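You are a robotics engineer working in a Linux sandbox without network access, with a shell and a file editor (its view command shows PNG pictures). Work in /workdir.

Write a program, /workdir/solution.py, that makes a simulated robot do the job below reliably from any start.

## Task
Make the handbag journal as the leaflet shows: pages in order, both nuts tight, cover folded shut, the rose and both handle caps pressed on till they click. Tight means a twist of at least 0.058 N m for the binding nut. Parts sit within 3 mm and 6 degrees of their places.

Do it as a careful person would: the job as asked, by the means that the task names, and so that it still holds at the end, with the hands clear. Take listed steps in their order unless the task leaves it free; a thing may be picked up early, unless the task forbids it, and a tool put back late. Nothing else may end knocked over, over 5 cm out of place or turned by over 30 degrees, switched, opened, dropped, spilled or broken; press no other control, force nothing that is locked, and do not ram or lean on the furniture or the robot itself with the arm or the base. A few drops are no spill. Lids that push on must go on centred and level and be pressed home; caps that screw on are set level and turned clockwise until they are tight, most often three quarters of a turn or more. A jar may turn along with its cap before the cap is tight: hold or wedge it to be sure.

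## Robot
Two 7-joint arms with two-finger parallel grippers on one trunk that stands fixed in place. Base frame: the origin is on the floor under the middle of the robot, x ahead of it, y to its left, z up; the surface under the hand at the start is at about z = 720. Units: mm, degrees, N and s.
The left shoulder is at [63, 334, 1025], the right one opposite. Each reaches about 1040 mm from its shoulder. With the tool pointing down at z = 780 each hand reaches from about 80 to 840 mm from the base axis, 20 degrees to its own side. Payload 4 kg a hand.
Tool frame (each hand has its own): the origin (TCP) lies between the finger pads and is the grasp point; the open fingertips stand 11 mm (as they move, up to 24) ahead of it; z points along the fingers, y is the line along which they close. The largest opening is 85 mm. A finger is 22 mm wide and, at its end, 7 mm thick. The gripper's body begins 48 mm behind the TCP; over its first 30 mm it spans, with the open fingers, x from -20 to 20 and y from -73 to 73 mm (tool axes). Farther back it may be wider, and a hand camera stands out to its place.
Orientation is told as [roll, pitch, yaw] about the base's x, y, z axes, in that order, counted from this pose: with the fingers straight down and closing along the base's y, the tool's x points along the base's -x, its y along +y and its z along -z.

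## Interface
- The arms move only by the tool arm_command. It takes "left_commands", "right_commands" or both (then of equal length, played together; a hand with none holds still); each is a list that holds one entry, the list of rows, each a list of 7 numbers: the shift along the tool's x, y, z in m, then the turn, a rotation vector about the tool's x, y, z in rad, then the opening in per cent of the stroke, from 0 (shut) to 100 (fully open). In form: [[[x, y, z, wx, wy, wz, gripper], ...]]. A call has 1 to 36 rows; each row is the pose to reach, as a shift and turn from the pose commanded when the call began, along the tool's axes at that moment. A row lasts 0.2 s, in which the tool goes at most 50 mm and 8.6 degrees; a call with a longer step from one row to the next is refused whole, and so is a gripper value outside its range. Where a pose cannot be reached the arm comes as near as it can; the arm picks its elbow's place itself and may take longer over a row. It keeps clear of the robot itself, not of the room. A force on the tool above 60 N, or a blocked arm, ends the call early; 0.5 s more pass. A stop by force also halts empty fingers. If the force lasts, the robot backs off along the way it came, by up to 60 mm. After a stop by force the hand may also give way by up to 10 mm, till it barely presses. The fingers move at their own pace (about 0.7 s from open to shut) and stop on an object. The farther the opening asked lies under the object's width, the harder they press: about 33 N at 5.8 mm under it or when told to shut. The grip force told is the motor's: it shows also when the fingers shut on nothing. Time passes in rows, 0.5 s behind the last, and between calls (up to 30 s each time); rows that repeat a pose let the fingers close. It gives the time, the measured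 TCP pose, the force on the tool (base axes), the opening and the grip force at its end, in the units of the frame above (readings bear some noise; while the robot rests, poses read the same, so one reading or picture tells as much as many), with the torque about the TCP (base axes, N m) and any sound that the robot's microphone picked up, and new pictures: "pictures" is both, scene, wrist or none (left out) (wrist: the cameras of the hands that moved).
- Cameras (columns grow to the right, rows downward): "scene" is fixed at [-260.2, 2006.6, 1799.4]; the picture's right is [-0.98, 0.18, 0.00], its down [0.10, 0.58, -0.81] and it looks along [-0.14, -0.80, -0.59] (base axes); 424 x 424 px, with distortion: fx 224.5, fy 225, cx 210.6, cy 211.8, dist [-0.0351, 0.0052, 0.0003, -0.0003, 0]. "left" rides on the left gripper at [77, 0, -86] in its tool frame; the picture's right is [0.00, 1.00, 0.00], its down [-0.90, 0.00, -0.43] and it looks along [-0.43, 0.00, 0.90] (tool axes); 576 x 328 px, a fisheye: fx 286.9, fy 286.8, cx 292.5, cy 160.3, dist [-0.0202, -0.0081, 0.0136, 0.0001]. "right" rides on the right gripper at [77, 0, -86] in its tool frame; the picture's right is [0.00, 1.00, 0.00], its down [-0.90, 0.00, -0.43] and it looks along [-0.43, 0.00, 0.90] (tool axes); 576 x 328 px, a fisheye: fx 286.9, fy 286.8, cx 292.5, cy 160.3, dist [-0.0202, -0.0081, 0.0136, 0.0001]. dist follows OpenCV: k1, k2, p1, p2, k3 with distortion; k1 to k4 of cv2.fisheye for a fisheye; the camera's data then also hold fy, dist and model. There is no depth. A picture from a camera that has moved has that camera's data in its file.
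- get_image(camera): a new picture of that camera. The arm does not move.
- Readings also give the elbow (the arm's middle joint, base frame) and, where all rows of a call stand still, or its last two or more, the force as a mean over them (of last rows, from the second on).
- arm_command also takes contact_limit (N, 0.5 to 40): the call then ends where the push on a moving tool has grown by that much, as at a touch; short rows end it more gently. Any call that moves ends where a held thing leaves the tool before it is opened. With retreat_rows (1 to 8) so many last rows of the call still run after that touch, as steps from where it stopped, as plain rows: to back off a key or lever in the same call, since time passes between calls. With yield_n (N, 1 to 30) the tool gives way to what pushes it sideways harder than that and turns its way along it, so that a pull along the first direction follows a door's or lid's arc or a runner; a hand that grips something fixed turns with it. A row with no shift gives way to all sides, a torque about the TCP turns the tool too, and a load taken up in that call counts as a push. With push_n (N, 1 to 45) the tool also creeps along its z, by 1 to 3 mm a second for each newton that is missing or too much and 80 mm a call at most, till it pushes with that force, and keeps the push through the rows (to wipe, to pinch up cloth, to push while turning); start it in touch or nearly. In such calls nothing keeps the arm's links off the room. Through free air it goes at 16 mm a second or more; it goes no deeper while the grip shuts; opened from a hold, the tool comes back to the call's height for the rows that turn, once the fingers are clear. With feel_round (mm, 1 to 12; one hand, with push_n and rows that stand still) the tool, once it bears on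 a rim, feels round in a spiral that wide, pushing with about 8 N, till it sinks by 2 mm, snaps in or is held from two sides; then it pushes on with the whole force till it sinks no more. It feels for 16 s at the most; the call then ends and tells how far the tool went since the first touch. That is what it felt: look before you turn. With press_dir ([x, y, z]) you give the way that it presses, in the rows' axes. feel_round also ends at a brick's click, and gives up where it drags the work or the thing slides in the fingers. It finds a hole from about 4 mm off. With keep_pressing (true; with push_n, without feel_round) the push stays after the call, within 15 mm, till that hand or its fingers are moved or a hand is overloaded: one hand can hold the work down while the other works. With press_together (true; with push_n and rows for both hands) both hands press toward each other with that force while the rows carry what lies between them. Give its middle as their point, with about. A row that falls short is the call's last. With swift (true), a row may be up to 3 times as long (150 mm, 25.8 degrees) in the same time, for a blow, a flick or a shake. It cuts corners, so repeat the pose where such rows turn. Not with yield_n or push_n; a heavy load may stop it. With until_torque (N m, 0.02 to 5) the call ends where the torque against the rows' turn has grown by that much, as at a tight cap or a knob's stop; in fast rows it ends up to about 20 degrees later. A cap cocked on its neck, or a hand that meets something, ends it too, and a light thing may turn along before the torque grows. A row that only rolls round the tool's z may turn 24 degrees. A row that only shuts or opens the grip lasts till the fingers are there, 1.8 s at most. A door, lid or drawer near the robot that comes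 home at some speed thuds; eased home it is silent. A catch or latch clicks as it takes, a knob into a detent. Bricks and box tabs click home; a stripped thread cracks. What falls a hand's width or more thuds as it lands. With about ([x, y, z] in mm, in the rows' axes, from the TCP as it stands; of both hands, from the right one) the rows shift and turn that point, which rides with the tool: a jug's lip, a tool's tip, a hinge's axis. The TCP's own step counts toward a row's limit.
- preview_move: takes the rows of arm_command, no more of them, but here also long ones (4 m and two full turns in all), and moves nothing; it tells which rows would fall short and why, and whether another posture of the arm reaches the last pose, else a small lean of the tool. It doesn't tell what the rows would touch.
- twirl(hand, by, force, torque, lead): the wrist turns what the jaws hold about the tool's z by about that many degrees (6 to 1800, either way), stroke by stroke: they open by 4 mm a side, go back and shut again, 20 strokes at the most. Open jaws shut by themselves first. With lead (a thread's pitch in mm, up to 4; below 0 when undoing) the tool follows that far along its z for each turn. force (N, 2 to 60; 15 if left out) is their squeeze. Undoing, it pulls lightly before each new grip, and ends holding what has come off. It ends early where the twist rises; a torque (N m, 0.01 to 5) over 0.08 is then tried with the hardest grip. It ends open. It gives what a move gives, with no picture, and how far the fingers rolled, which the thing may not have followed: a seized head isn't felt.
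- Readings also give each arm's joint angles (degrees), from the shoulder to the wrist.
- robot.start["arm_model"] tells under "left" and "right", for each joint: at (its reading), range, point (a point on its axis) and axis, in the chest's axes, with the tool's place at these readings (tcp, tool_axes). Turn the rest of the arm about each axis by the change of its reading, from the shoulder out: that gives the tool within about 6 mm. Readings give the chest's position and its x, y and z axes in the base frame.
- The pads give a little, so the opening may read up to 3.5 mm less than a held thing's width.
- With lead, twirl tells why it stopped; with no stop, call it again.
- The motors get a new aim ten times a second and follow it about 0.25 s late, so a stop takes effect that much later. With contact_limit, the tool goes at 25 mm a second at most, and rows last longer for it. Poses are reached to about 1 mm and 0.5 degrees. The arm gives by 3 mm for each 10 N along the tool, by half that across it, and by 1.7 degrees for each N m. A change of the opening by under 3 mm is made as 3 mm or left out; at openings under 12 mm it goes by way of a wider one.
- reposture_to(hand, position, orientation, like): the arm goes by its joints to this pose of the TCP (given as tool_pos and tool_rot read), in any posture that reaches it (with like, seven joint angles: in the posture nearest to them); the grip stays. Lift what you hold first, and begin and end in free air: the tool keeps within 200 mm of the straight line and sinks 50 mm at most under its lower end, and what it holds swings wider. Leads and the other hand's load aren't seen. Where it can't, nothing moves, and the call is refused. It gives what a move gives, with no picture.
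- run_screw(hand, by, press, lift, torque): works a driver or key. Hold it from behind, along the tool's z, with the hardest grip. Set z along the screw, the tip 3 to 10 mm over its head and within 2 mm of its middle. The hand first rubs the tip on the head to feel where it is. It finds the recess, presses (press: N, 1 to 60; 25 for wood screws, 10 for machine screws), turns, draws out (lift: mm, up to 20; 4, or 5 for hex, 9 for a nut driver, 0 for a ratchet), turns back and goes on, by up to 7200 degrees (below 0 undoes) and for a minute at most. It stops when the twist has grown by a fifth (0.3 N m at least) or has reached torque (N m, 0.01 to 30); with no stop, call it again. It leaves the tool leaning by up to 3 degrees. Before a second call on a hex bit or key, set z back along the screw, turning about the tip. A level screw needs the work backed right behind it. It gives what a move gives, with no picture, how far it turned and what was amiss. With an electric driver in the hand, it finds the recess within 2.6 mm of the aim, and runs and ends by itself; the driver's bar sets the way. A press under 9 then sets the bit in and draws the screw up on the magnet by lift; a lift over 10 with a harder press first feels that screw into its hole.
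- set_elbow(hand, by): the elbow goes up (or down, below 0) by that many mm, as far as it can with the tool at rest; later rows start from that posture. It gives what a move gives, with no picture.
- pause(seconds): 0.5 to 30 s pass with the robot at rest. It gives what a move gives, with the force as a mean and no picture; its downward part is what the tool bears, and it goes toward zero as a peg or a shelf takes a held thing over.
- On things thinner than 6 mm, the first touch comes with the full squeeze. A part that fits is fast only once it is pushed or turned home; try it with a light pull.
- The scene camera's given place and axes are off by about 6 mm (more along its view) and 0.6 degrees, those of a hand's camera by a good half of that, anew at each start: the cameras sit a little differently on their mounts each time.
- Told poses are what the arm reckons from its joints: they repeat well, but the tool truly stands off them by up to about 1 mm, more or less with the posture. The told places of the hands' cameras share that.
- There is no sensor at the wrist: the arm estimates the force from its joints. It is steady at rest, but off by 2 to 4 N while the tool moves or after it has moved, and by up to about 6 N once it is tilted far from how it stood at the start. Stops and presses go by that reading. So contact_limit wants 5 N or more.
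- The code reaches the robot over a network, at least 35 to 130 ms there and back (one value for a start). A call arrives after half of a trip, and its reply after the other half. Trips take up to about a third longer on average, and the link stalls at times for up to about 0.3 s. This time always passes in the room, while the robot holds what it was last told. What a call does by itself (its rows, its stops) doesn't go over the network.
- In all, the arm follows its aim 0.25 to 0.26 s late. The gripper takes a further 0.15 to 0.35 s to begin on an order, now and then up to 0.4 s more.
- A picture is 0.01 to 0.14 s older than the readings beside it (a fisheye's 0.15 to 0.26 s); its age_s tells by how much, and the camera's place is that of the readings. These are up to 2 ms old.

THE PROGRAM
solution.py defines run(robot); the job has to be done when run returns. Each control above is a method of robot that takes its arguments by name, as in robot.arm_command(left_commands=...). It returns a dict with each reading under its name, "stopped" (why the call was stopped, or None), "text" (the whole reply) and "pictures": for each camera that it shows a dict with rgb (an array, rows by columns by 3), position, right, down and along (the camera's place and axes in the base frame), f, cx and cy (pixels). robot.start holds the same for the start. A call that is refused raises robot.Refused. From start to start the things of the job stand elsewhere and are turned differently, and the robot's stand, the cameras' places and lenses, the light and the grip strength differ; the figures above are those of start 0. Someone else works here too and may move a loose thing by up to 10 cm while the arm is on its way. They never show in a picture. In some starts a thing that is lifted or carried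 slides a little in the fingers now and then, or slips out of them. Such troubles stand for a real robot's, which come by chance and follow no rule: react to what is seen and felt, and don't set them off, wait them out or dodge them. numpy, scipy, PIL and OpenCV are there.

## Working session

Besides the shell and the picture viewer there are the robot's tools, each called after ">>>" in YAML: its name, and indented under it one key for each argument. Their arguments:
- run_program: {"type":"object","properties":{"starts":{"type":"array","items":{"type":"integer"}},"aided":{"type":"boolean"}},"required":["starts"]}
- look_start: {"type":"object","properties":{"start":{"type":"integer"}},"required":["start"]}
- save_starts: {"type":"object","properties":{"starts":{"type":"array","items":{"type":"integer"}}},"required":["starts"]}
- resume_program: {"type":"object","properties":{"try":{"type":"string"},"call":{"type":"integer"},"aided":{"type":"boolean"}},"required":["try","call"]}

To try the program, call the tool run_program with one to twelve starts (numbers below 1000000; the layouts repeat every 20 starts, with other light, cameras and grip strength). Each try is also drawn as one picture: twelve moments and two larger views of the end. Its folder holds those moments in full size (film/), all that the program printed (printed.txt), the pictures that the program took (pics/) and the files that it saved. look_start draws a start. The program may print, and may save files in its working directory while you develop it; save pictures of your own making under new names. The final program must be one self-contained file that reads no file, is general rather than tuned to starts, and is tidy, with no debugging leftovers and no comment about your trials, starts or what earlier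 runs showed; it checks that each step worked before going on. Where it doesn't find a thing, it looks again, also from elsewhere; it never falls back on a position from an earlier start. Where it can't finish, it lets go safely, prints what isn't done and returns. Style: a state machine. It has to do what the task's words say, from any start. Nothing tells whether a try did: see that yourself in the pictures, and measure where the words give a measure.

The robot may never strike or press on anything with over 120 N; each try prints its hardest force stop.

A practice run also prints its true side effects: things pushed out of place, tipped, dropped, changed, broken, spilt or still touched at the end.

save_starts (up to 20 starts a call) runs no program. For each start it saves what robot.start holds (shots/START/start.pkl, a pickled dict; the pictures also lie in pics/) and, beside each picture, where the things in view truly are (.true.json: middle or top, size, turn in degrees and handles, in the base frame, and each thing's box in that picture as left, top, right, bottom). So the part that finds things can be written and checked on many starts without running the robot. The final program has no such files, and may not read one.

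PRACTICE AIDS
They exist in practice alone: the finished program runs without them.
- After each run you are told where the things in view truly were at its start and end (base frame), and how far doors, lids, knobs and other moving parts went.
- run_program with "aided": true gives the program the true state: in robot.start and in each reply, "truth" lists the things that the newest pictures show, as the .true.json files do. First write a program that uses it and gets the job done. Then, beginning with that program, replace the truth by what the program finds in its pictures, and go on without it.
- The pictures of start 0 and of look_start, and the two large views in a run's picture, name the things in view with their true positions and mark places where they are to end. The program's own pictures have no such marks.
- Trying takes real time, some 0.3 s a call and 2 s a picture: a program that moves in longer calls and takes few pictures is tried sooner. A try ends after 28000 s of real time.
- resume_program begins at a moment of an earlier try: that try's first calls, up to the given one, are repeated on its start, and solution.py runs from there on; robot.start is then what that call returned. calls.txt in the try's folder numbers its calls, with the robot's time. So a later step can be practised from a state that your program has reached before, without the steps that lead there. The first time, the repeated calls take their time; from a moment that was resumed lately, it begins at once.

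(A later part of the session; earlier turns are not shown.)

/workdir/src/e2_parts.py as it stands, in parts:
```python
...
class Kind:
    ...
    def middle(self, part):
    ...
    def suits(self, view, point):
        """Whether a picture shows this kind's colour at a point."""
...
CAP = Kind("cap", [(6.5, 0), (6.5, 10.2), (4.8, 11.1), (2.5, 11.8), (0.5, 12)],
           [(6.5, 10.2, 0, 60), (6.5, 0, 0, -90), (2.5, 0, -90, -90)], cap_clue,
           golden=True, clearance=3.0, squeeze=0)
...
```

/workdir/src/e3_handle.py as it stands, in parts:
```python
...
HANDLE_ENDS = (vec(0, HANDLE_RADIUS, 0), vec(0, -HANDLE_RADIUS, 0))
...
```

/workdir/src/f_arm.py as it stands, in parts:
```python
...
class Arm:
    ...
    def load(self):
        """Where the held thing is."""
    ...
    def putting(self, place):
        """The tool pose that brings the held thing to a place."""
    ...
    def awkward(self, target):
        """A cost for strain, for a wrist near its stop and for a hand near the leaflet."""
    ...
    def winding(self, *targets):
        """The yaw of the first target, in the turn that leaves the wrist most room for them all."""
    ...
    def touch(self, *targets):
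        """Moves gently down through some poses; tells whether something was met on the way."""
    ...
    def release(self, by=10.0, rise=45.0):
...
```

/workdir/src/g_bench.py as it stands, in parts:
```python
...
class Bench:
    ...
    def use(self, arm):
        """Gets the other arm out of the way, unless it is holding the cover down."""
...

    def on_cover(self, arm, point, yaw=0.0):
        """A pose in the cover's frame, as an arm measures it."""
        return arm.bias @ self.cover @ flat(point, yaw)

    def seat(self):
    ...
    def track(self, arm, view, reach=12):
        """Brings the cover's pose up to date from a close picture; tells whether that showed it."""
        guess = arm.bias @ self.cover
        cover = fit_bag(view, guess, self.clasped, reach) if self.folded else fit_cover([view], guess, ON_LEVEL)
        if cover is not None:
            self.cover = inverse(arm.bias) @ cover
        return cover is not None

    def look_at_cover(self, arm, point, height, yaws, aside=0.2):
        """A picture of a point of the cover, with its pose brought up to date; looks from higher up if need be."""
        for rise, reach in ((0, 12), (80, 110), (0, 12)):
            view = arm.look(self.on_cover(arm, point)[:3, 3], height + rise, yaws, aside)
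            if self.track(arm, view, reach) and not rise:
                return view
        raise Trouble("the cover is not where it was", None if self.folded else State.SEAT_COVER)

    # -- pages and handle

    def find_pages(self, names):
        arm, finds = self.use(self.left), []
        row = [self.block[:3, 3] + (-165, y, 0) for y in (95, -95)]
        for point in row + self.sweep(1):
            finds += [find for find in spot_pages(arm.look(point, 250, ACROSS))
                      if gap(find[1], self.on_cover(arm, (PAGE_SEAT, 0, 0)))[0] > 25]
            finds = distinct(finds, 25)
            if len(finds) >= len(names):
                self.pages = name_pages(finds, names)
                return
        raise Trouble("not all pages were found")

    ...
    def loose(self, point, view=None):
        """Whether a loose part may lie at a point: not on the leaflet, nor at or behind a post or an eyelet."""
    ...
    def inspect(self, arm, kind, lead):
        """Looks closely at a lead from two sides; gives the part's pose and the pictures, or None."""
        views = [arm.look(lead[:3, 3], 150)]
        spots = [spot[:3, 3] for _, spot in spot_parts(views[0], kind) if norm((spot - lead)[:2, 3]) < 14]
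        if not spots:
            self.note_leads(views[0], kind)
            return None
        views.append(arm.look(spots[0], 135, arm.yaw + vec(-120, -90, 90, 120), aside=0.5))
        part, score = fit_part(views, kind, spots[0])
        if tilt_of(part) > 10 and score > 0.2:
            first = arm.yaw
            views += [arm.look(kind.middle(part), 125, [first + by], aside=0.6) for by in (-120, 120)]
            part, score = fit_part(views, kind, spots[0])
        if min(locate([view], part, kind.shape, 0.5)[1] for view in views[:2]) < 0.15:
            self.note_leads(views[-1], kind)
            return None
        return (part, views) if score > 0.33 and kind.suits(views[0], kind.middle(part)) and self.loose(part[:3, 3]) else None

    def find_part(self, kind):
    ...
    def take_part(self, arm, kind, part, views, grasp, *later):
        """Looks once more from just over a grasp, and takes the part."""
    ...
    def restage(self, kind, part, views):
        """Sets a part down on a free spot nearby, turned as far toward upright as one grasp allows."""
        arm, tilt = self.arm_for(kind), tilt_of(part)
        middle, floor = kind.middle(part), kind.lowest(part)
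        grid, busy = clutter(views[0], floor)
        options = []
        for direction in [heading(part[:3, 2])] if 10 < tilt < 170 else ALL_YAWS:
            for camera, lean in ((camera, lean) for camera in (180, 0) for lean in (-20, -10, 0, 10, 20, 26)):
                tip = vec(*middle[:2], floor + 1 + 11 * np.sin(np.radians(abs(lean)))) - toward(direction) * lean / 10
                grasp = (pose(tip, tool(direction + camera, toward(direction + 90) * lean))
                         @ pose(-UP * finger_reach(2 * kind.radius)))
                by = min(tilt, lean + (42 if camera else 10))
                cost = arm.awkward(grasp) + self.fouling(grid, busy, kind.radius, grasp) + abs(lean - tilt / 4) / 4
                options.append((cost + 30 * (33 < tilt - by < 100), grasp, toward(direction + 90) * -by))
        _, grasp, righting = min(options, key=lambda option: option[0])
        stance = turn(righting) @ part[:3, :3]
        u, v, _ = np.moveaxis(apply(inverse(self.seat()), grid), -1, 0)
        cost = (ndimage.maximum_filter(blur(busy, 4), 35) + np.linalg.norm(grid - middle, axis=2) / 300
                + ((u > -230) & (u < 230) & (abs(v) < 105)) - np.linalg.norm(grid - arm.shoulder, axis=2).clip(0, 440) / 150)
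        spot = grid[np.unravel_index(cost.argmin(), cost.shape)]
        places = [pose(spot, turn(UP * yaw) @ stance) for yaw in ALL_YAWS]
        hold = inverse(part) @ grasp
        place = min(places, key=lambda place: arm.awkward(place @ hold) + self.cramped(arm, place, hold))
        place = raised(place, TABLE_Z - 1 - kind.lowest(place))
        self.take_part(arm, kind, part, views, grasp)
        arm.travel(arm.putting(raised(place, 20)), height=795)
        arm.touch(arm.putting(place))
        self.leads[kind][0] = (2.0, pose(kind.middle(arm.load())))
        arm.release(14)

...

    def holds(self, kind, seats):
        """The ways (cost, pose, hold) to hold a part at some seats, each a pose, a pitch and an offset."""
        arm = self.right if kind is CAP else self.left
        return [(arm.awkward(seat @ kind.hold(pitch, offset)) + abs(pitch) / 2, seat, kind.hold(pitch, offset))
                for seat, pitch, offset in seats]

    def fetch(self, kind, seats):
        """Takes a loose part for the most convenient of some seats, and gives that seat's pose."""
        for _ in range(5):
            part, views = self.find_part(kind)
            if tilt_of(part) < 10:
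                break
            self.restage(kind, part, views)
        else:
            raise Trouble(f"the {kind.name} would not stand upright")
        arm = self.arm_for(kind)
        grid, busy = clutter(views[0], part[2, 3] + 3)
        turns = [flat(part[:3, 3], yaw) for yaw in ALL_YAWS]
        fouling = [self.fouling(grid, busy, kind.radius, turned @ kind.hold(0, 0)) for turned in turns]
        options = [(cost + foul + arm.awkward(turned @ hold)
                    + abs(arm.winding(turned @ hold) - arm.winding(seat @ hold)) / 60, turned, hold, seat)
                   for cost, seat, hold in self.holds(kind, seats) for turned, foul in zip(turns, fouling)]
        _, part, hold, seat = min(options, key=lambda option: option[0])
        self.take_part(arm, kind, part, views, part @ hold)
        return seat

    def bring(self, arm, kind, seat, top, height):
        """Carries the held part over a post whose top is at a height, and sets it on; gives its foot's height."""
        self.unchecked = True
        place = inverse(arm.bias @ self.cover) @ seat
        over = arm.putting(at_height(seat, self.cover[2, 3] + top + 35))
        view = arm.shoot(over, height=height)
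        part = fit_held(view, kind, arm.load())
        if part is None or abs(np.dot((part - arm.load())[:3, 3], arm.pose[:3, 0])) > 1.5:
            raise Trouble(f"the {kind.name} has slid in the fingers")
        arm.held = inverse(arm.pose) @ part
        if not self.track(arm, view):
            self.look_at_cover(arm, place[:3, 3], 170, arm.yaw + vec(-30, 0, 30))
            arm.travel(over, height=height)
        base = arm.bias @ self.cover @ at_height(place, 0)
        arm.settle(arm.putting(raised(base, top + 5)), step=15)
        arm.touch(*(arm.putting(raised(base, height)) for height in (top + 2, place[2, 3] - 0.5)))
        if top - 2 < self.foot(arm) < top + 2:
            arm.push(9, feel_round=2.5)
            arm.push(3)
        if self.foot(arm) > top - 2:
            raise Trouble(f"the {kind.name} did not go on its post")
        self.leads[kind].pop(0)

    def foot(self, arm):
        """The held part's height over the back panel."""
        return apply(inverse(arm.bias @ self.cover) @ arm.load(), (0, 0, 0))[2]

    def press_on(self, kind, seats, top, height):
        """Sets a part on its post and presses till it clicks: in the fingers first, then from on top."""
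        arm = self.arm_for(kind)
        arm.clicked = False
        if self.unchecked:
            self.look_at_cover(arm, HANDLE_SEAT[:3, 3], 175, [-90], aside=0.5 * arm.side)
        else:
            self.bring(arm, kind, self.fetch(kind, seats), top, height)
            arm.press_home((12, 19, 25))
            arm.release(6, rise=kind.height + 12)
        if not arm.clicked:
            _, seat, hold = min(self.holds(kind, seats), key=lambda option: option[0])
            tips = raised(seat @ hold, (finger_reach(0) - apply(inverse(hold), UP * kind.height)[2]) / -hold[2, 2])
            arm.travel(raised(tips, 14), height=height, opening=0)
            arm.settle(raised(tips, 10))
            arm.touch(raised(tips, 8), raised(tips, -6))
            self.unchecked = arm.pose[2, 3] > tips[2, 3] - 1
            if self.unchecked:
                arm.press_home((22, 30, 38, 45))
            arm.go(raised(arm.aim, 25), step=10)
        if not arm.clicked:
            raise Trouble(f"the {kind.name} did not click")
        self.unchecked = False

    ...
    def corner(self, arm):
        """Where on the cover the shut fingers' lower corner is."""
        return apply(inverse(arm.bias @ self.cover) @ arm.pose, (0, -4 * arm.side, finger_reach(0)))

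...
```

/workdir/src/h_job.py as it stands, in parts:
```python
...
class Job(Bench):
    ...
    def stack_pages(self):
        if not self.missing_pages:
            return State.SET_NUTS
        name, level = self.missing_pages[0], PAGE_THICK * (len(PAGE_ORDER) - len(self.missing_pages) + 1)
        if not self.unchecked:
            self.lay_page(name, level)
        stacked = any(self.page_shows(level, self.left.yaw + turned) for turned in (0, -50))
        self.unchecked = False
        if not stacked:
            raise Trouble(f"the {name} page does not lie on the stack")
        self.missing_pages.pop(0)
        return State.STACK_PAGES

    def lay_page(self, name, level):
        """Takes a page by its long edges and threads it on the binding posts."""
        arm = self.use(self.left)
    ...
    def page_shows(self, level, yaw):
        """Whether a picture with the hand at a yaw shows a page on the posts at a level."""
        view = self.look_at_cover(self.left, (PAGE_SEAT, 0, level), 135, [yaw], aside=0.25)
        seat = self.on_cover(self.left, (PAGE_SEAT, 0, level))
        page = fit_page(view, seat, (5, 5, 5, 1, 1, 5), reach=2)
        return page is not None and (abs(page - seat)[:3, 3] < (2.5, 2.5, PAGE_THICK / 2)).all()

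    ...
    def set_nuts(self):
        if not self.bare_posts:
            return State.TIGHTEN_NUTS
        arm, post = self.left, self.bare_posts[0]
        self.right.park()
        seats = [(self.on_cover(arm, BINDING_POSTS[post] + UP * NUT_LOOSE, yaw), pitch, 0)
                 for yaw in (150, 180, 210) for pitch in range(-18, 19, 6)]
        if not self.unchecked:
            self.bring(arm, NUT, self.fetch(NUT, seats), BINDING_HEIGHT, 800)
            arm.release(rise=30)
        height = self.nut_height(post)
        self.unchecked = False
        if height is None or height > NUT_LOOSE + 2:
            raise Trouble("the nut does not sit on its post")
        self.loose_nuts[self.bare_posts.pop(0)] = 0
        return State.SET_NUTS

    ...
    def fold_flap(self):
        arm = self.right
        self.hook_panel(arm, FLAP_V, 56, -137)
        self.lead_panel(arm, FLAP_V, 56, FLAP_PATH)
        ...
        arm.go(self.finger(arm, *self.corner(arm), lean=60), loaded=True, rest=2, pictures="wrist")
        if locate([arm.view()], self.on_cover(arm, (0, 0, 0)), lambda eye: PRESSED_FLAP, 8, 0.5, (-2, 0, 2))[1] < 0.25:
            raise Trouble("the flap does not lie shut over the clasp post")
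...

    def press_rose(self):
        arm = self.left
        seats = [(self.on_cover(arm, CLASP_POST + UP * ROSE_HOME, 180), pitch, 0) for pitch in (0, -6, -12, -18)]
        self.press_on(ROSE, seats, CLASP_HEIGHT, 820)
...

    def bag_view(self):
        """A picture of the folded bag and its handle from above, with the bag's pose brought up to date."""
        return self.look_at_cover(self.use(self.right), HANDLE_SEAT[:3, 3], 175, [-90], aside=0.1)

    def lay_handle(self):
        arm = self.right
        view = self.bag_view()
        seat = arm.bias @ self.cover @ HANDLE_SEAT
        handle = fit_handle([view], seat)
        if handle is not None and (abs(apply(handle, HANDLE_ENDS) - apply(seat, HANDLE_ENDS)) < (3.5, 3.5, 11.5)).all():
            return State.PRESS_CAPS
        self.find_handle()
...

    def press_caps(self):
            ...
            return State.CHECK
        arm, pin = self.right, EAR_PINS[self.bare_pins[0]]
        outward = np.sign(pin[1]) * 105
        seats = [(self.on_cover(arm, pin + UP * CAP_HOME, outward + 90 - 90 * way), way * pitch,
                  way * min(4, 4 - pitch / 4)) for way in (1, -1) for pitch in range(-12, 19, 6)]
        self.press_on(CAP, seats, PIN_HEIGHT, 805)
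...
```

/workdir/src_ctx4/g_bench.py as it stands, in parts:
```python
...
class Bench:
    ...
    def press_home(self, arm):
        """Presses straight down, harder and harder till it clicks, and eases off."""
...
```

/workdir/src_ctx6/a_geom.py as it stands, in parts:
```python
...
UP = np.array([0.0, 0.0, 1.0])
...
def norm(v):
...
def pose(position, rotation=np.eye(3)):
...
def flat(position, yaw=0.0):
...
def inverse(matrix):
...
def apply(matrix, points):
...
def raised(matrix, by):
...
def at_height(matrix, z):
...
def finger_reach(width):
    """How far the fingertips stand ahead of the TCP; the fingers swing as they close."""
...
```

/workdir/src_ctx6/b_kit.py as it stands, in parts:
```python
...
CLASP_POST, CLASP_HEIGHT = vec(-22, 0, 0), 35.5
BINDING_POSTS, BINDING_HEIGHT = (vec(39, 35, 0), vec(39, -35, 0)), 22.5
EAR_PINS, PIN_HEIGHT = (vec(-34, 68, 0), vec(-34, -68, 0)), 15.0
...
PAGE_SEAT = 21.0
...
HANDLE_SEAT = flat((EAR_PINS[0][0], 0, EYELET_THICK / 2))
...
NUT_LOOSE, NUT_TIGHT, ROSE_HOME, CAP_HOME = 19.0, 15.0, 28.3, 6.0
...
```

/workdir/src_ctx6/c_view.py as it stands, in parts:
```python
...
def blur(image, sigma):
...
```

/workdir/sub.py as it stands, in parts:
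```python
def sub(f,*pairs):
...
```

```bash
cd /workdir && cat src/a_geom.py src/e2_parts.py
```

```text
"""Assembles the handbag journal with two arms and their hand cameras.

Units are mm, degrees and N. A pose is a 4 x 4 matrix in the base frame.
"""
from collections import Counter
from enum import Enum

import cv2
import numpy as np
from scipy import ndimage
from scipy.optimize import least_squares, linear_sum_assignment
from scipy.spatial.transform import Rotation

# ---------------------------------------------------------------- geometry

UP = np.array([0.0, 0.0, 1.0])
TOOL_DOWN = np.diag([-1.0, 1.0, -1.0])


def vec(*values):
    return np.array(values, float)


def norm(v):
    return float(np.linalg.norm(v))


def unit(v):
    return np.asarray(v, float) / (np.linalg.norm(v, axis=-1, keepdims=True) + 1e-12)


def wrap(angle, period=360.0):
    return (angle + period / 2) % period - period / 2


def turn(rotvec):
    return Rotation.from_rotvec(rotvec, degrees=True).as_matrix()


def rotvec_of(matrix):
    return Rotation.from_matrix(matrix[:3, :3]).as_rotvec(degrees=True)


def heading(v):
    return float(np.degrees(np.arctan2(v[1], v[0])))


def toward(angle):
    return vec(np.cos(np.radians(angle)), np.sin(np.radians(angle)), 0)


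def pose(position, rotation=np.eye(3)):
    matrix = np.eye(4)
    matrix[:3, :3], matrix[:3, 3] = rotation, position
    return matrix


def flat(position, yaw=0.0):
    return pose(position, turn(UP * yaw))


def inverse(matrix):
    return np.linalg.inv(matrix)


def apply(matrix, points):
    return np.asarray(points, float) @ matrix[:3, :3].T + matrix[:3, 3]


def moved(matrix, shift):
    return pose(matrix[:3, 3] + shift, matrix[:3, :3])


def raised(matrix, by):
    return moved(matrix, UP * by)


def at_height(matrix, z):
    return raised(matrix, z - matrix[2, 3])


def yaw_of(matrix):
    return heading(matrix[:3, 0])


def tilt_of(matrix):
    return float(np.degrees(np.arccos(np.clip(matrix[2, 2], -1, 1))))


def levelled(matrix):
    return flat(matrix[:3, 3], yaw_of(matrix))


def gap(a, b):
    """Distance and angle between two poses."""
    return norm(a[:3, 3] - b[:3, 3]), norm(rotvec_of(inverse(a) @ b))


def swing(a, b):
    """Rotation vector of the shortest turn from direction a to direction b."""
    axis = np.cross(a, b)
    return unit(axis) * np.degrees(np.arctan2(norm(axis), np.dot(a, b)))


def tool(yaw, lean=(0, 0, 0)):
    """Tool orientation: pointing down, turned by yaw, then leant by a rotation vector."""
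    return turn(lean) @ turn(UP * yaw) @ TOOL_DOWN


def yaw_and_lean(matrix):
    lean = swing(-UP, matrix[:3, 2])
    return yaw_of(turn(-lean) @ matrix[:3, :3] @ TOOL_DOWN), lean


def plane_grid(x0, x1, y0, y1, step, z=0.0):
    x, y = np.meshgrid(np.arange(x0, x1 + step / 2, step), np.arange(y0, y1 + step / 2, step),
                       indexing="ij")
    return np.stack([x, y, np.full(x.shape, float(z))], -1)


def inside(polygon, points):
    """Which points lie within a polygon in the x-y plane."""
    x, y = points[..., 0], points[..., 1]
    result = np.zeros(x.shape, bool)
    for (ax, ay), (bx, by) in zip(polygon, np.roll(polygon, 1, 0)):
        if ay != by:
            result ^= ((ay > y) != (by > y)) & (x < ax + (y - ay) * (bx - ax) / (by - ay))
    return result


def finger_reach(width):
    """How far the fingertips stand ahead of the TCP; the fingers swing as they close."""
    return 24.3 - 57.15 * (1 - np.sqrt(1 - (width / 114.3 - 0.094) ** 2))


# ---------------------------------------------------------------- finding nuts, rose and caps

def ring_mask(inner, outer, sector=None):
    """Weights for the mean over a ring of 1 mm cells, or over a sixth of it."""
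    cells = plane_grid(-22, 22, -22, 22, 1)
    radius = np.linalg.norm(cells, axis=2)
    mask = np.clip(outer + 0.5 - radius, 0, 1) * np.clip(radius - inner + 0.5, 0, 1)
    if sector is not None:
        mask *= np.degrees(np.arctan2(cells[..., 1], cells[..., 0])) % 360 // 60 == sector
    return mask / mask.sum()


def standout(image, core, inner, outer, spared=0):
    """How far a disc rises over the sectors of a ring round it, but for the highest few."""
    around = np.sort([correlate(image, ring_mask(inner, outer, k)) for k in range(6)], 0)
    return correlate(image, ring_mask(-1, core)) - around[-1 - spared]


def nut_clue(colours):
    body = correlate(colours, ring_mask(3.5, 6.5))
    grey = np.ptp(body, axis=2) < 0.3 * (body.max(2) + 20)
    return standout(-np.log(colours.sum(2) + 30), 1.6, 4, 6) * grey


def rose_clue(colours):
    pink = colours @ np.float32([1, -1.5, 0.5]) / (colours.sum(2) + 60)
    return 10 * standout(pink, 11, 17, 21, 1) * (correlate(warmth(colours), ring_mask(-1, 11)) < 0.22)


def goldness(colours):
    return (colours[..., 1] - colours[..., 2]) / (colours[..., 1:].sum(-1) + 30)


def cap_clue(colours):
    return 3 * standout(goldness(colours), 5, 10, 14, 1)


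class Kind:
    """A kind of round part. Its frame: origin in the middle of its foot, z along its axis."""

    def __init__(self, name, profile, creases, clue, golden, clearance, squeeze):
        self.name, self.profile, self.clue, self.golden = name, np.array(profile, float), clue, golden
        self.clearance, self.squeeze = clearance, squeeze
        self.radius, self.height = self.profile.max(0)
        self.shape = turned_shape(profile, creases)

    def middle(self, part):
        return apply(part, UP * self.height / 2)

    def suits(self, view, point):
        """Whether a picture shows this kind's colour at a point."""
        colours, _ = view.sample(point + plane_grid(-4, 4, -4, 4, 1) @ view.frame[:3, :3].T)
        return (goldness(colours.mean((0, 1))) > 0.14) == self.golden

    def lowest(self, part):
        """The height of the part's lowest point."""
        tilt = np.radians(tilt_of(part))
        return part[2, 3] + (self.profile @ (-np.sin(tilt), np.cos(tilt))).min()

    def hold(self, pitch, offset):
        """The tool's pose in the part's frame: pitched about the closing line, and offset from the axis."""
        slope = np.sin(np.radians(pitch))
        tip = vec(offset, 0, max(self.clearance - offset * slope, 1.2 + 11 * abs(slope)))
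        return pose(tip, tool(0, (0, pitch, 0))) @ pose(-UP * finger_reach(2 * self.radius))


NUT = Kind("nut", [(6.2, 0), (7, 0.8), (7, 7.2), (6.2, 8)], [(2.5, 8, 90, 90), (2.5, 0, -90, -90)], nut_clue,
           golden=False, clearance=1.5, squeeze=11)
ROSE = Kind("rose", [(11.9, 0), (11.9, 10.2), (11.2, 11)], [(1.6, 11, 90, 90), (2.5, 0, -90, -90)], rose_clue,
            golden=False, clearance=2.5, squeeze=0)
CAP = Kind("cap", [(6.5, 0), (6.5, 10.2), (4.8, 11.1), (2.5, 11.8), (0.5, 12)],
           [(6.5, 10.2, 0, 60), (6.5, 0, 0, -90), (2.5, 0, -90, -90)], cap_clue,
           golden=True, clearance=3.0, squeeze=0)

STANCES = ([(0, 0), (180, 0)] + [(90, direction) for direction in range(0, 360, 15)]
           + [(tilt, direction) for tilt in (22, 42) for direction in range(0, 360, 30)])


def spot_parts(view, kind):
    """Places in a picture that may hold a part of a kind: (quality, pose) for each."""
    grid, colours, seen = view.overhead(BOARD_Z + 6, 1.0, 1.2)
    clue = kind.clue(colours) * ndimage.binary_erosion(seen, iterations=8)
    return [(clue[cell], pose(grid[cell])) for cell in peaks(clue, 8, 0.15)[:30] if kind.suits(view, grid[cell])]


def fit_part(views, kind, point):
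    """A part's pose near a point of the first picture, however it lies, and how well it matches."""
    pixel = views[0].pixel(point)

    def match(stance, middle, reach):
        return locate(views, pose(middle, turn(toward(stance[1] + 90) * stance[0])) @ pose(-UP * kind.height / 2),
                      kind.shape, reach)

    def best(fits):
        return max(fits, key=lambda fit: fit[1] + 0.06 * (tilt_of(fit[0]) < 1))

    part, _ = best(match((0, 0), views[0].on_plane(pixel, UP * z), 6) for z in np.arange(724, 770, 2.0))
    part, _ = best(match(stance, kind.middle(part) + UP * rise, 3) for stance in STANCES for rise in (-2, 0, 2))
    if kind is NUT and tilt_of(part) > 90:
        part = part @ pose(UP * kind.height, turn((180, 0, 0)))
    sigma = (5, 5, 3, 0, 0, 0) if tilt_of(part) < 1 else (5, 5, 3, 5, 5, 5)
    part, _ = fit_edges(views, part, kind.shape, sigma, (1.2, 0.8))
    return part, locate(views, part, kind.shape, 0.5)[1]


def fit_held(view, kind, part):
    """A held part's pose near a guess, or None. The pads centre it, but it may sit anywhere along them."""
    across = view.hand[:3, 1]

    def centred(guess):
        return moved(guess, across * np.dot(view.hand[:3, 3] - guess[:3, 3], across))

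    guesses = [moved(centred(part), np.cross(across, UP) * shift) for shift in np.arange(-4, 4.1, 0.25)]
    part = max(guesses, key=lambda guess: locate([view], guess, kind.shape, 0, 0.25)[1])
    part, met = fit_edges([view], part, kind.shape, (1, 1, 0, 0, 0, 0), (0.6,))
    return centred(part) if met > 0.6 else None


def height_on_post(view, kind, post, heights, reach=0.5):
    """The height over a post's base at which a picture shows a part's foot, or None if the part is not there."""
    scores = [locate([view], pose(post + UP * z), kind.shape, reach)[1] for z in heights]
    return heights[np.argmax(scores)] if max(scores) > 0.3 else None


def clutter(view, z):
    """Where a level plane shows edges, or is out of sight: its points, and a value from 0 to 1 for each."""
    grid, colours, seen = view.overhead(z, 1.0, 0.8)
    slopes = np.linalg.norm(np.gradient(blur(np.log(colours + 20), 1.5), axis=(0, 1)), axis=(0, 3))
    return grid, np.where(seen, np.clip(slopes / 0.08 - 0.4, 0, 1), 0.3)
```

```bash
cd /workdir && cat sub.py && cat > ed.py <<'EOF'
from sub import sub
sub('src/g_bench.py',
('''    def on_cover(self, arm, point, yaw=0.0):
        """A pose in the cover's frame, as an arm measures it."""
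        return arm.bias @ self.cover @ flat(point, yaw)
''','''    def on_cover(self, arm, point=(0, 0, 0)):
        """The cover's pose, shifted to a point of it, as an arm measures it."""
        return arm.bias @ self.cover @ pose(point)
'''),
('guess = arm.bias @ self.cover\n','guess = self.on_cover(arm)\n'),
('''    # -- pages and handle
''','''    def bag_view(self):
        """A picture of the folded bag and its handle from above, with the bag's pose brought up to date."""
        return self.look_at_cover(self.use(self.right), HANDLE_SEAT[:3, 3], 175, [-90], aside=0.1)

    # -- pages and handle
'''),
('(PAGE_SEAT, 0, 0)))[0] > 25]','(PAGE_SEAT, 0, 0)))[0] > 12]'),
('''        return (part, views) if score > 0.33 and kind.suits(views[0], kind.middle(part)) and self.loose(part[:3, 3]) else None
''','''        likely = score > 0.33 and kind.suits(views[0], kind.middle(part)) and self.loose(part[:3, 3])
        return (part, views) if likely else None
'''),
('''        cost = (ndimage.maximum_filter(blur(busy, 4), 35) + np.linalg.norm(grid - middle, axis=2) / 300
                + ((u > -230) & (u < 230) & (abs(v) < 105)) - np.linalg.norm(grid - arm.shoulder, axis=2).clip(0, 440) / 150)
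''','''        cost = (ndimage.maximum_filter(blur(busy, 4), 35) + ((abs(u) < 230) & (abs(v) < 105))
                + np.linalg.norm(grid - middle, axis=2) / 300
                - np.linalg.norm(grid - arm.shoulder, axis=2).clip(0, 440) / 150)
'''),
('''    def holds(self, kind, seats):
        """The ways (cost, pose, hold) to hold a part at some seats, each a pose, a pitch and an offset."""
        arm = self.right if kind is CAP else self.left
        return [(arm.awkward(seat @ kind.hold(pitch, offset)) + abs(pitch) / 2, seat, kind.hold(pitch, offset))
                for seat, pitch, offset in seats]
''','''    def holds(self, arm, kind, seats):
        """The ways (cost, place, hold) to hold a part at some seats, each a place on the cover, pitch and offset."""
        ways = [(abs(pitch) / 2, place, kind.hold(pitch, offset)) for place, pitch, offset in seats]
        return [(cost + arm.awkward(self.on_cover(arm) @ place @ hold), place, hold) for cost, place, hold in ways]
'''),
('''and gives that seat's pose."""''','''and gives that seat's place on the cover."""'''),
('''                    + abs(arm.winding(turned @ hold) - arm.winding(seat @ hold)) / 60, turned, hold, seat)
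                   for cost, seat, hold in self.holds(kind, seats) for turned, foul in zip(turns, fouling)]
        _, part, hold, seat = min(options, key=lambda option: option[0])
        self.take_part(arm, kind, part, views, part @ hold)
        return seat
''','''                    + abs(arm.winding(turned @ hold) - arm.winding(self.on_cover(arm) @ place @ hold)) / 60,
                    turned, hold, place)
                   for cost, place, hold in self.holds(arm, kind, seats) for turned, foul in zip(turns, fouling)]
        _, part, hold, place = min(options, key=lambda option: option[0])
        self.take_part(arm, kind, part, views, part @ hold)
        return place
'''),
('''    def bring(self, arm, kind, seat, top, height):
        """Carries the held part over a post whose top is at a height, and sets it on; gives its foot's height."""
        self.unchecked = True
        place = inverse(arm.bias @ self.cover) @ seat
        over = arm.putting(at_height(seat, self.cover[2, 3] + top + 35))
''','''    def bring(self, arm, kind, place, top, height):
        """Carries the held part, at a height, over the top of a post, and lowers it toward its place on the cover."""
        self.unchecked = True
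        over = arm.putting(self.on_cover(arm) @ at_height(place, top + 35))
'''),
('base = arm.bias @ self.cover @ at_height(place, 0)','base = self.on_cover(arm) @ at_height(place, 0)'),
('arm.touch(*(arm.putting(raised(base, height)) for height in (top + 2, place[2, 3] - 0.5)))','arm.touch(*(arm.putting(raised(base, z)) for z in (top + 2, place[2, 3] - 0.5)))'),
('return apply(inverse(arm.bias @ self.cover) @ arm.load(), (0, 0, 0))[2]','return (inverse(self.on_cover(arm)) @ arm.load())[2, 3]'),
('''        if self.unchecked:
            self.look_at_cover(arm, HANDLE_SEAT[:3, 3], 175, [-90], aside=0.5 * arm.side)
        else:
            self.bring(arm, kind, self.fetch(kind, seats), top, height)
            arm.press_home((12, 19, 25))
            arm.release(6, rise=kind.height + 12)
        if not arm.clicked:
            _, seat, hold = min(self.holds(kind, seats), key=lambda option: option[0])
            tips = raised(seat @ hold, (finger_reach(0) - apply(inverse(hold), UP * kind.height)[2]) / -hold[2, 2])
''','''        if not self.unchecked:
            self.bring(arm, kind, self.fetch(kind, seats), top, height)
            arm.press_home((12, 19, 25))
            arm.release(6, rise=kind.height + 12)
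        elif not self.right.pressing:
            self.bag_view()
        if not arm.clicked:
            _, place, hold = min(self.holds(arm, kind, seats), key=lambda option: option[0])
            rise = (finger_reach(0) - apply(inverse(hold), UP * kind.height)[2]) / -hold[2, 2]
            tips = raised(self.on_cover(arm) @ place @ hold, rise)
'''),
('return apply(inverse(arm.bias @ self.cover) @ arm.pose,','return apply(inverse(self.on_cover(arm)) @ arm.pose,'),
)
sub('src/h_job.py',
('''        if not self.unchecked:
            self.lay_page(name, level)
        stacked = any(self.page_shows(level, self.left.yaw + turned) for turned in (0, -50))
''','''        if not self.unchecked:
            self.lay_page(name, level)
        yaw = self.left.yaw
        stacked = any(self.page_shows(level, yaw + turned) for turned in (0, -50))
'''),
('view = self.look_at_cover(self.left, (PAGE_SEAT, 0, level), 135, [yaw], aside=0.25)','view = self.look_at_cover(self.use(self.left), (PAGE_SEAT, 0, level), 135, [yaw], aside=0.25)'),
('seats = [(self.on_cover(arm, BINDING_POSTS[post] + UP * NUT_LOOSE, yaw), pitch, 0)','seats = [(flat(BINDING_POSTS[post] + UP * NUT_LOOSE, yaw), pitch, 0)'),
('seats = [(self.on_cover(arm, CLASP_POST + UP * ROSE_HOME, 180), pitch, 0)','seats = [(flat(CLASP_POST + UP * ROSE_HOME, 180), pitch, 0)'),
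('''seats = [(self.on_cover(arm, pin + UP * CAP_HOME, outward + 90 - 90 * way), way * pitch,
                  way * min(4, 4 - pitch / 4)) for way in (1, -1) for pitch in range(-12, 19, 6)]''',
'''seats = [(flat(pin + UP * CAP_HOME, outward + 90 - 90 * way), way * pitch, way * min(4, 4 - pitch / 4))
                 for way in (1, -1) for pitch in range(-12, 19, 6)]'''),
('arm, pin = self.right, EAR_PINS[self.bare_pins[0]]','pin = EAR_PINS[self.bare_pins[0]]'),
('self.on_cover(arm, (0, 0, 0)), lambda','self.on_cover(arm), lambda'),
('''    def bag_view(self):
        """A picture of the folded bag and its handle from above, with the bag's pose brought up to date."""
        return self.look_at_cover(self.use(self.right), HANDLE_SEAT[:3, 3], 175, [-90], aside=0.1)

''',''),
('seat = arm.bias @ self.cover @ HANDLE_SEAT','seat = self.on_cover(arm) @ HANDLE_SEAT'),
('''        if handle is not None and (abs(apply(handle, HANDLE_ENDS) - apply(seat, HANDLE_ENDS)) < (3.5, 3.5, 11.5)).all():
''','''        if handle is not None and (abs(apply(handle - seat, HANDLE_ENDS)) < (3.5, 3.5, 11.5)).all():
'''),
)
EOF
python ed.py && ./mk.sh src/[a-z]*.py && python -c "import solution" && awk 'length>120{print FILENAME": "FNR}' src/*.py; cat src/c_view.py src/d_cover.py
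```

```text
def sub(f,*pairs):
    s=open(f).read()
    for a,b in pairs:
        assert s.count(a)==1,(f,a,s.count(a))
        s=s.replace(a,b)
    open(f,'w').write(s)
# ---------------------------------------------------------------- pictures

CAMERA_MOUNT = pose((77, 0, -86), turn((0, -25.5, 0)) @ turn(UP * 90))


class View:
    """One picture of a hand camera, with its fisheye model and the hand's pose and opening.

    The correction is the mount's error: a shift and a turn in the camera's axes,
    and the focal length's error in per cent.
    """

    def __init__(self, picture, hand, width, correction):
        self.picture, self.hand, self.width = picture, hand, width
        self.rgb = np.asarray(picture["rgb"], np.float32)
        self.centre = vec(picture["cx"], picture["cy"])
        self.dist = np.asarray(picture["dist"], float)
        self.correct(correction)

    def correct(self, correction):
        self.frame = self.hand @ CAMERA_MOUNT @ pose(correction[:3], turn(correction[3:6]))
        self.position = self.frame[:3, 3]
        self.focal = vec(self.picture["f"], self.picture["fy"]) * (1 + correction[6] / 100)

    def _stretch(self, angle):
        return np.polyval([*self.dist[::-1], 1.0], angle * angle)

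    def pixel(self, points):
        q = (np.asarray(points, float) - self.position) @ self.frame[:3, :3]
        radius = np.hypot(q[..., 0], q[..., 1]) + 1e-9
        angle = np.minimum(np.arctan2(radius, q[..., 2]), 1.5)
        return q[..., :2] * (angle * self._stretch(angle) / radius)[..., None] * self.focal + self.centre

    def ray(self, pixels):
        m = (np.asarray(pixels, float) - self.centre) / self.focal
        radius = np.linalg.norm(m, axis=-1) + 1e-9
        angle = radius
        for _ in range(5):
            angle = radius / self._stretch(angle)
        q = np.concatenate([m * (np.sin(angle) / radius)[..., None], np.cos(angle)[..., None]], -1)
        return q @ self.frame[:3, :3].T

    def on_plane(self, pixels, point, normal=UP):
        rays = self.ray(pixels)
        return self.position + rays * (np.dot(point - self.position, normal) / (rays @ normal))[..., None]

    def free(self):
        """The pixels that neither the hand's own fingers nor the lens's rim cover."""
        if not hasattr(self, "_free"):
            rows, columns = self.rgb.shape[:2]
            mask = np.zeros((rows, columns), np.uint8)
            cv2.circle(mask, tuple(int(c) for c in self.centre), 305, 1, -1)
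            mask[:2], mask[-8:], mask[:, :2], mask[:, -2:] = 0, 0, 0, 0
            half, tip = self.width / 2, finger_reach(self.width)
            for side in (1, -1):
                pad = [(x, side * y, z) for x in (-13, 13) for y, z in
                       ((half - 1.5, tip + 2), (half + 10, tip + 2), (half + 20, tip - 20),
                        (half - 1.5, tip - 42))]
                link = [(x, side * y, z) for x in (-18, 18) for y, z in
                        ((half + 2, tip - 32), (half + 32, tip - 30), (72, -62), (8, -62))]
                for corners in (pad, link):
                    hull = cv2.convexHull(self.pixel(apply(self.hand, corners)).round().astype(np.int32))
                    cv2.fillConvexPoly(mask, hull, 0)
            self._free = mask
        return self._free

    def overhead(self, z, step, reach=1.1):
        """The level plane at a height as the picture shows it: its points, colours and what is in sight."""
        radius = step * round(reach * (self.position[2] - z) / step)
        grid = plane_grid(-radius, radius, -radius, radius, step, z) + self.position * [1, 1, 0]
        return (grid, *self.sample(grid))

    def read(self, pixels):
        """The colours at a 2-D array of pixels, and which of them show the room."""
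        columns, rows = np.float32(pixels[..., 0]), np.float32(pixels[..., 1])
        colours = cv2.remap(self.rgb, columns, rows, cv2.INTER_CUBIC, borderMode=cv2.BORDER_REPLICATE)
        return np.maximum(colours, 0), cv2.remap(self.free(), columns, rows, cv2.INTER_NEAREST) > 0

    def sample(self, points):
        return self.read(self.pixel(points))


def blur(image, sigma):
    return cv2.GaussianBlur(np.asarray(image, np.float32), (0, 0), sigma)


def redness(colours):
    return (colours[..., 0] - colours[..., 1]) / (colours.sum(-1) + 60)


def warmth(colours):
    return (colours[..., 0] - colours[..., 2]) / (colours.sum(-1) + 60)


def detail(image, seen, fine, broad):
    """An image less its surroundings, of which only the parts in sight count."""
    weight = seen.astype(np.float32)
    return (blur(image, fine) - blur(image * weight, broad) / (blur(weight, broad) + 1e-3)) * weight


def correlate(image, template):
    return cv2.filter2D(np.float32(image), -1, np.float32(template), borderType=cv2.BORDER_CONSTANT)


def best_match(image, grid, template, turns, excused=None):
    """The pose on an image's grid at which a square template matches best, and its score."""
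    size, best = template.shape[0], (None, -np.inf)
    for angle in turns:
        turned = cv2.warpAffine(template, cv2.getRotationMatrix2D((size // 2, size // 2), angle, 1),
                                (size, size))
        score = correlate(image, turned)
        if excused is not None:
            score /= 1 - correlate(excused, abs(turned))
        if score.max() > best[1]:
            best = flat(grid[np.unravel_index(score.argmax(), score.shape)], angle), float(score.max())
    return best


def peaks(score, spacing, least):
    """The cells at which a map has its local maxima, the highest first."""
    cells = np.argwhere((score == ndimage.maximum_filter(score, 2 * spacing + 1)) & (score > least))
    return sorted(map(tuple, cells), key=lambda cell: -score[cell])


def vertex(before, peak, after):
    """Offset of a parabola's peak from the middle of three samples."""
    return np.clip(0.5 * (before - after) / (before + after - 2 * peak - 1e-9), -0.6, 0.6)


def mark_errors(marks, placed):
    """By how many pixels marks (view, places on a thing, pixels) miss with the thing at a pose."""
    return np.concatenate([(view.pixel(apply(placed, places)) - pixels).ravel() for view, places, pixels in marks])


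def adjust(start, errors, sigma):
    """The pose near start that makes errors(pose) least; sigma (shift, turn) holds it near."""
    sigma = np.asarray(sigma, float)
    free = sigma > 0

    def candidate(x):
        step = np.zeros(6)
        step[free] = x
        return pose(start[:3, 3] + step[:3], turn(step[3:]) @ start[:3, :3])

    def residuals(x):
        e = errors(candidate(x)) / 0.5
        return np.concatenate([e / (1 + e * e / 4) ** 0.25, x / sigma[free]])

    return candidate(least_squares(residuals, np.zeros(free.sum()), method="lm", max_nfev=120).x)


ON_LEVEL = (30, 30, 0, 0, 0, 30)
NEAR_LEVEL = (30, 30, 5, 0.3, 0.3, 30)
ANY_WAY = (30, 30, 10, 8, 8, 30)


# ---------------------------------------------------------------- finding the cover

def cover_print(points):
    """How red the cover's inside is at points of its frame."""
    x, y = points[..., 0], points[..., 1]
    result = np.full(x.shape, -0.3, np.float32)
    for x0, x1, (ring_x, ring_y) in PRINT_PANELS:
        i, j = np.round((x - ring_x) / PRINT_PITCH), np.round((y - ring_y) / PRINT_PITCH)
        offset = (x - ring_x - i * PRINT_PITCH) + 1j * (y - ring_y - j * PRINT_PITCH)
        radius, angle = abs(offset), np.angle(offset, deg=True)

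        def dots(count, distance, size, phase=0.0):
            return abs(radius * np.exp(1j * np.radians(wrap(angle - phase, 360 / count))) - distance) < size

        ring = (radius < 3.8) | dots(16, 13.3, 1.7)
        daisy = (radius < 6) | dots(8, 7, 2.4) | dots(8, 11.3, 1.6, 22.5)
        result[(x >= x0) & (x < x1) & np.where((i + j) % 2 == 0, ring, daisy)] = 0.7
    for eyelet in (FRONT_EYELET, FLAP_EYELET):
        result[np.hypot(x - eyelet, y) < 8.2] = 0.15
    return result


PRINT_STEP = 0.5
PRINT_GRID = plane_grid(-160, 198, -100, 100, PRINT_STEP)
PRINT = blur(cover_print(PRINT_GRID), 1.4)
PRINT_AREA = ndimage.binary_erosion(inside(COVER_OUTLINE, PRINT_GRID), iterations=2)


def pattern(red, seen):
    """The print's pattern in an image of 2 mm cells, evened out for light and shade."""
    marks = detail(red, seen, 0.6, 5)
    return marks / np.sqrt(blur(marks ** 2, 10) + 0.008 ** 2)


def spot_cover(view):
    """The cover's rough pose anywhere in a picture, and how well it matches."""
    cells = plane_grid(-190, 190, -190, 190, PRINT_STEP)
    area = inside(COVER_OUTLINE, cells[::4, ::4])
    template = pattern(blur(cover_print(cells), 3)[::4, ::4], area) / np.float32(area.sum())
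    grid, colours, seen = view.overhead(BLOCK_Z, 2.0)
    return best_match(pattern(redness(colours), seen), grid, template, np.arange(0, 360, 2.0))


def under_cover(cover, points, margin=3.0):
    outline = np.c_[COVER_OUTLINE + margin * np.sign(COVER_OUTLINE), np.zeros(len(COVER_OUTLINE))]
    return inside(apply(cover, outline)[:, :2], points)


def spot_block(view, cover):
    """The pose of the pressing block's top, x along it, from the wooden rim that shows beside the cover."""
    outside = (abs(plane_grid(-150, 150, -150, 150, 1.5)[..., :2]) - np.array(BLOCK_SIZE) / 2).max(-1)
    rim = np.float32(-outside * np.exp(-outside ** 2 / 12))
    grid, colours, seen = view.overhead(BLOCK_Z, 1.5)
    hidden = under_cover(cover, grid)
    wood = np.clip(detail(warmth(colours), seen & ~hidden, 0.5, 5) / 0.05, -1, 1)
    return best_match(wood, grid, rim / abs(rim).sum(), np.arange(78, 102.1, 0.75), 0.85 * hidden)


def print_marks(view, cover, reach, span=(-137, 175)):
    """Patches of the print that a picture shows: their places on the cover and their pixels."""
    colours, seen = view.sample(apply(cover, PRINT_GRID))
    red = blur(redness(colours), 1.0)
    half, far = 20, int(reach / PRINT_STEP)
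    places, found = [], []
    for i in range(70, red.shape[0] - 65, 24):
        for j in range(68, red.shape[1] - 65, 24):
            patch = np.s_[i - half:i + half + 1, j - half:j + half + 1]
            place = PRINT_GRID[i, j]
            if not (span[0] <= place[0] <= span[1] and PRINT_AREA[patch].all() and seen[patch].all()):
                continue
            window = red[i - half - far:i + half + far + 1, j - half - far:j + half + far + 1]
            score = cv2.matchTemplate(window, PRINT[patch], cv2.TM_CCOEFF_NORMED)
            a, b = np.unravel_index(score.argmax(), score.shape)
            if score[a, b] > 0.72 and 0 < a < 2 * far and 0 < b < 2 * far:
                shift = vec(a + vertex(*score[a - 1:a + 2, b]) - far,
                            b + vertex(*score[a, b - 1:b + 2]) - far, 0)
                places.append(place)
                found.append(place + shift * PRINT_STEP)
    if not places:
        return np.zeros((0, 3)), np.zeros((0, 2))
    return np.array(places), view.pixel(apply(cover, found))


def fit_cover(views, cover, sigma=NEAR_LEVEL, reaches=(10, 2.5)):
    """The cover's pose from its print, or None where too little of it is found near the guess."""
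    for reach in reaches:
        marks = [(view, *print_marks(view, cover, reach)) for view in views]
        if len(mark_errors(marks, cover)) < 24:
            return None
        cover = adjust(cover, lambda guess: mark_errors(marks, guess), sigma)
    good = np.linalg.norm(mark_errors(marks, cover).reshape(-1, 2), axis=1) < 1.6
    return cover if good.sum() >= 12 and good.mean() > 0.5 else None


SEAM = vec(11, 0, 4)


def seam_column(view):
    """The pixel column of the dark seam between the shut fingers' pads."""
    points = apply(view.hand, SEAM + plane_grid(-10, 10, -11, 11, 0.1)[..., ::-1])
    light = ndimage.gaussian_filter1d(view.sample(points)[0].sum((0, 2)), 7)
    cell = 30 + np.argmax(np.minimum(light[:-60], light[60:]) - light[30:-30])
    return view.pixel(points[100, cell])[0]


def calibrate(views, shut, cover, correction):
    """The camera mount's error, from pictures of the cover at a known height and one of the shut fingers."""
    sigma = vec(4, 4, 5, 0.6, 0.6, 0.6, 0.3, 30, 30, 30, 0.2, 0.2)
    start, seam = cover, seam_column(shut)
    x = np.concatenate([correction, np.zeros(5)])

    def cover_at(x):
        return pose(start[:3, 3] + [x[7], x[8], 0], turn([x[10], x[11], x[9]]) @ start[:3, :3])

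    for reach in (12, 2.5):
        marks = [(view, *print_marks(view, cover_at(x), reach, (-100, 130))) for view in views]

        def errors(x):
            for view in views:
                view.correct(x[:7])
            return mark_errors(marks, cover_at(x))

        def residuals(x):
            e = errors(x) / 0.5
            shut.correct(x[:7])
            aside = shut.pixel(apply(shut.hand, SEAM))[0] - seam
            return np.concatenate([0.3 * e / (1 + e * e / 4) ** 0.25, x / sigma, [aside / 0.1]])

        if min(len(places) for _, places, _ in marks) < 10:
            return None
        x = least_squares(residuals, x, method="lm", max_nfev=400).x
        error = np.median(abs(errors(x)))
    return (x[:7], cover_at(x)) if error < 0.6 else None
```

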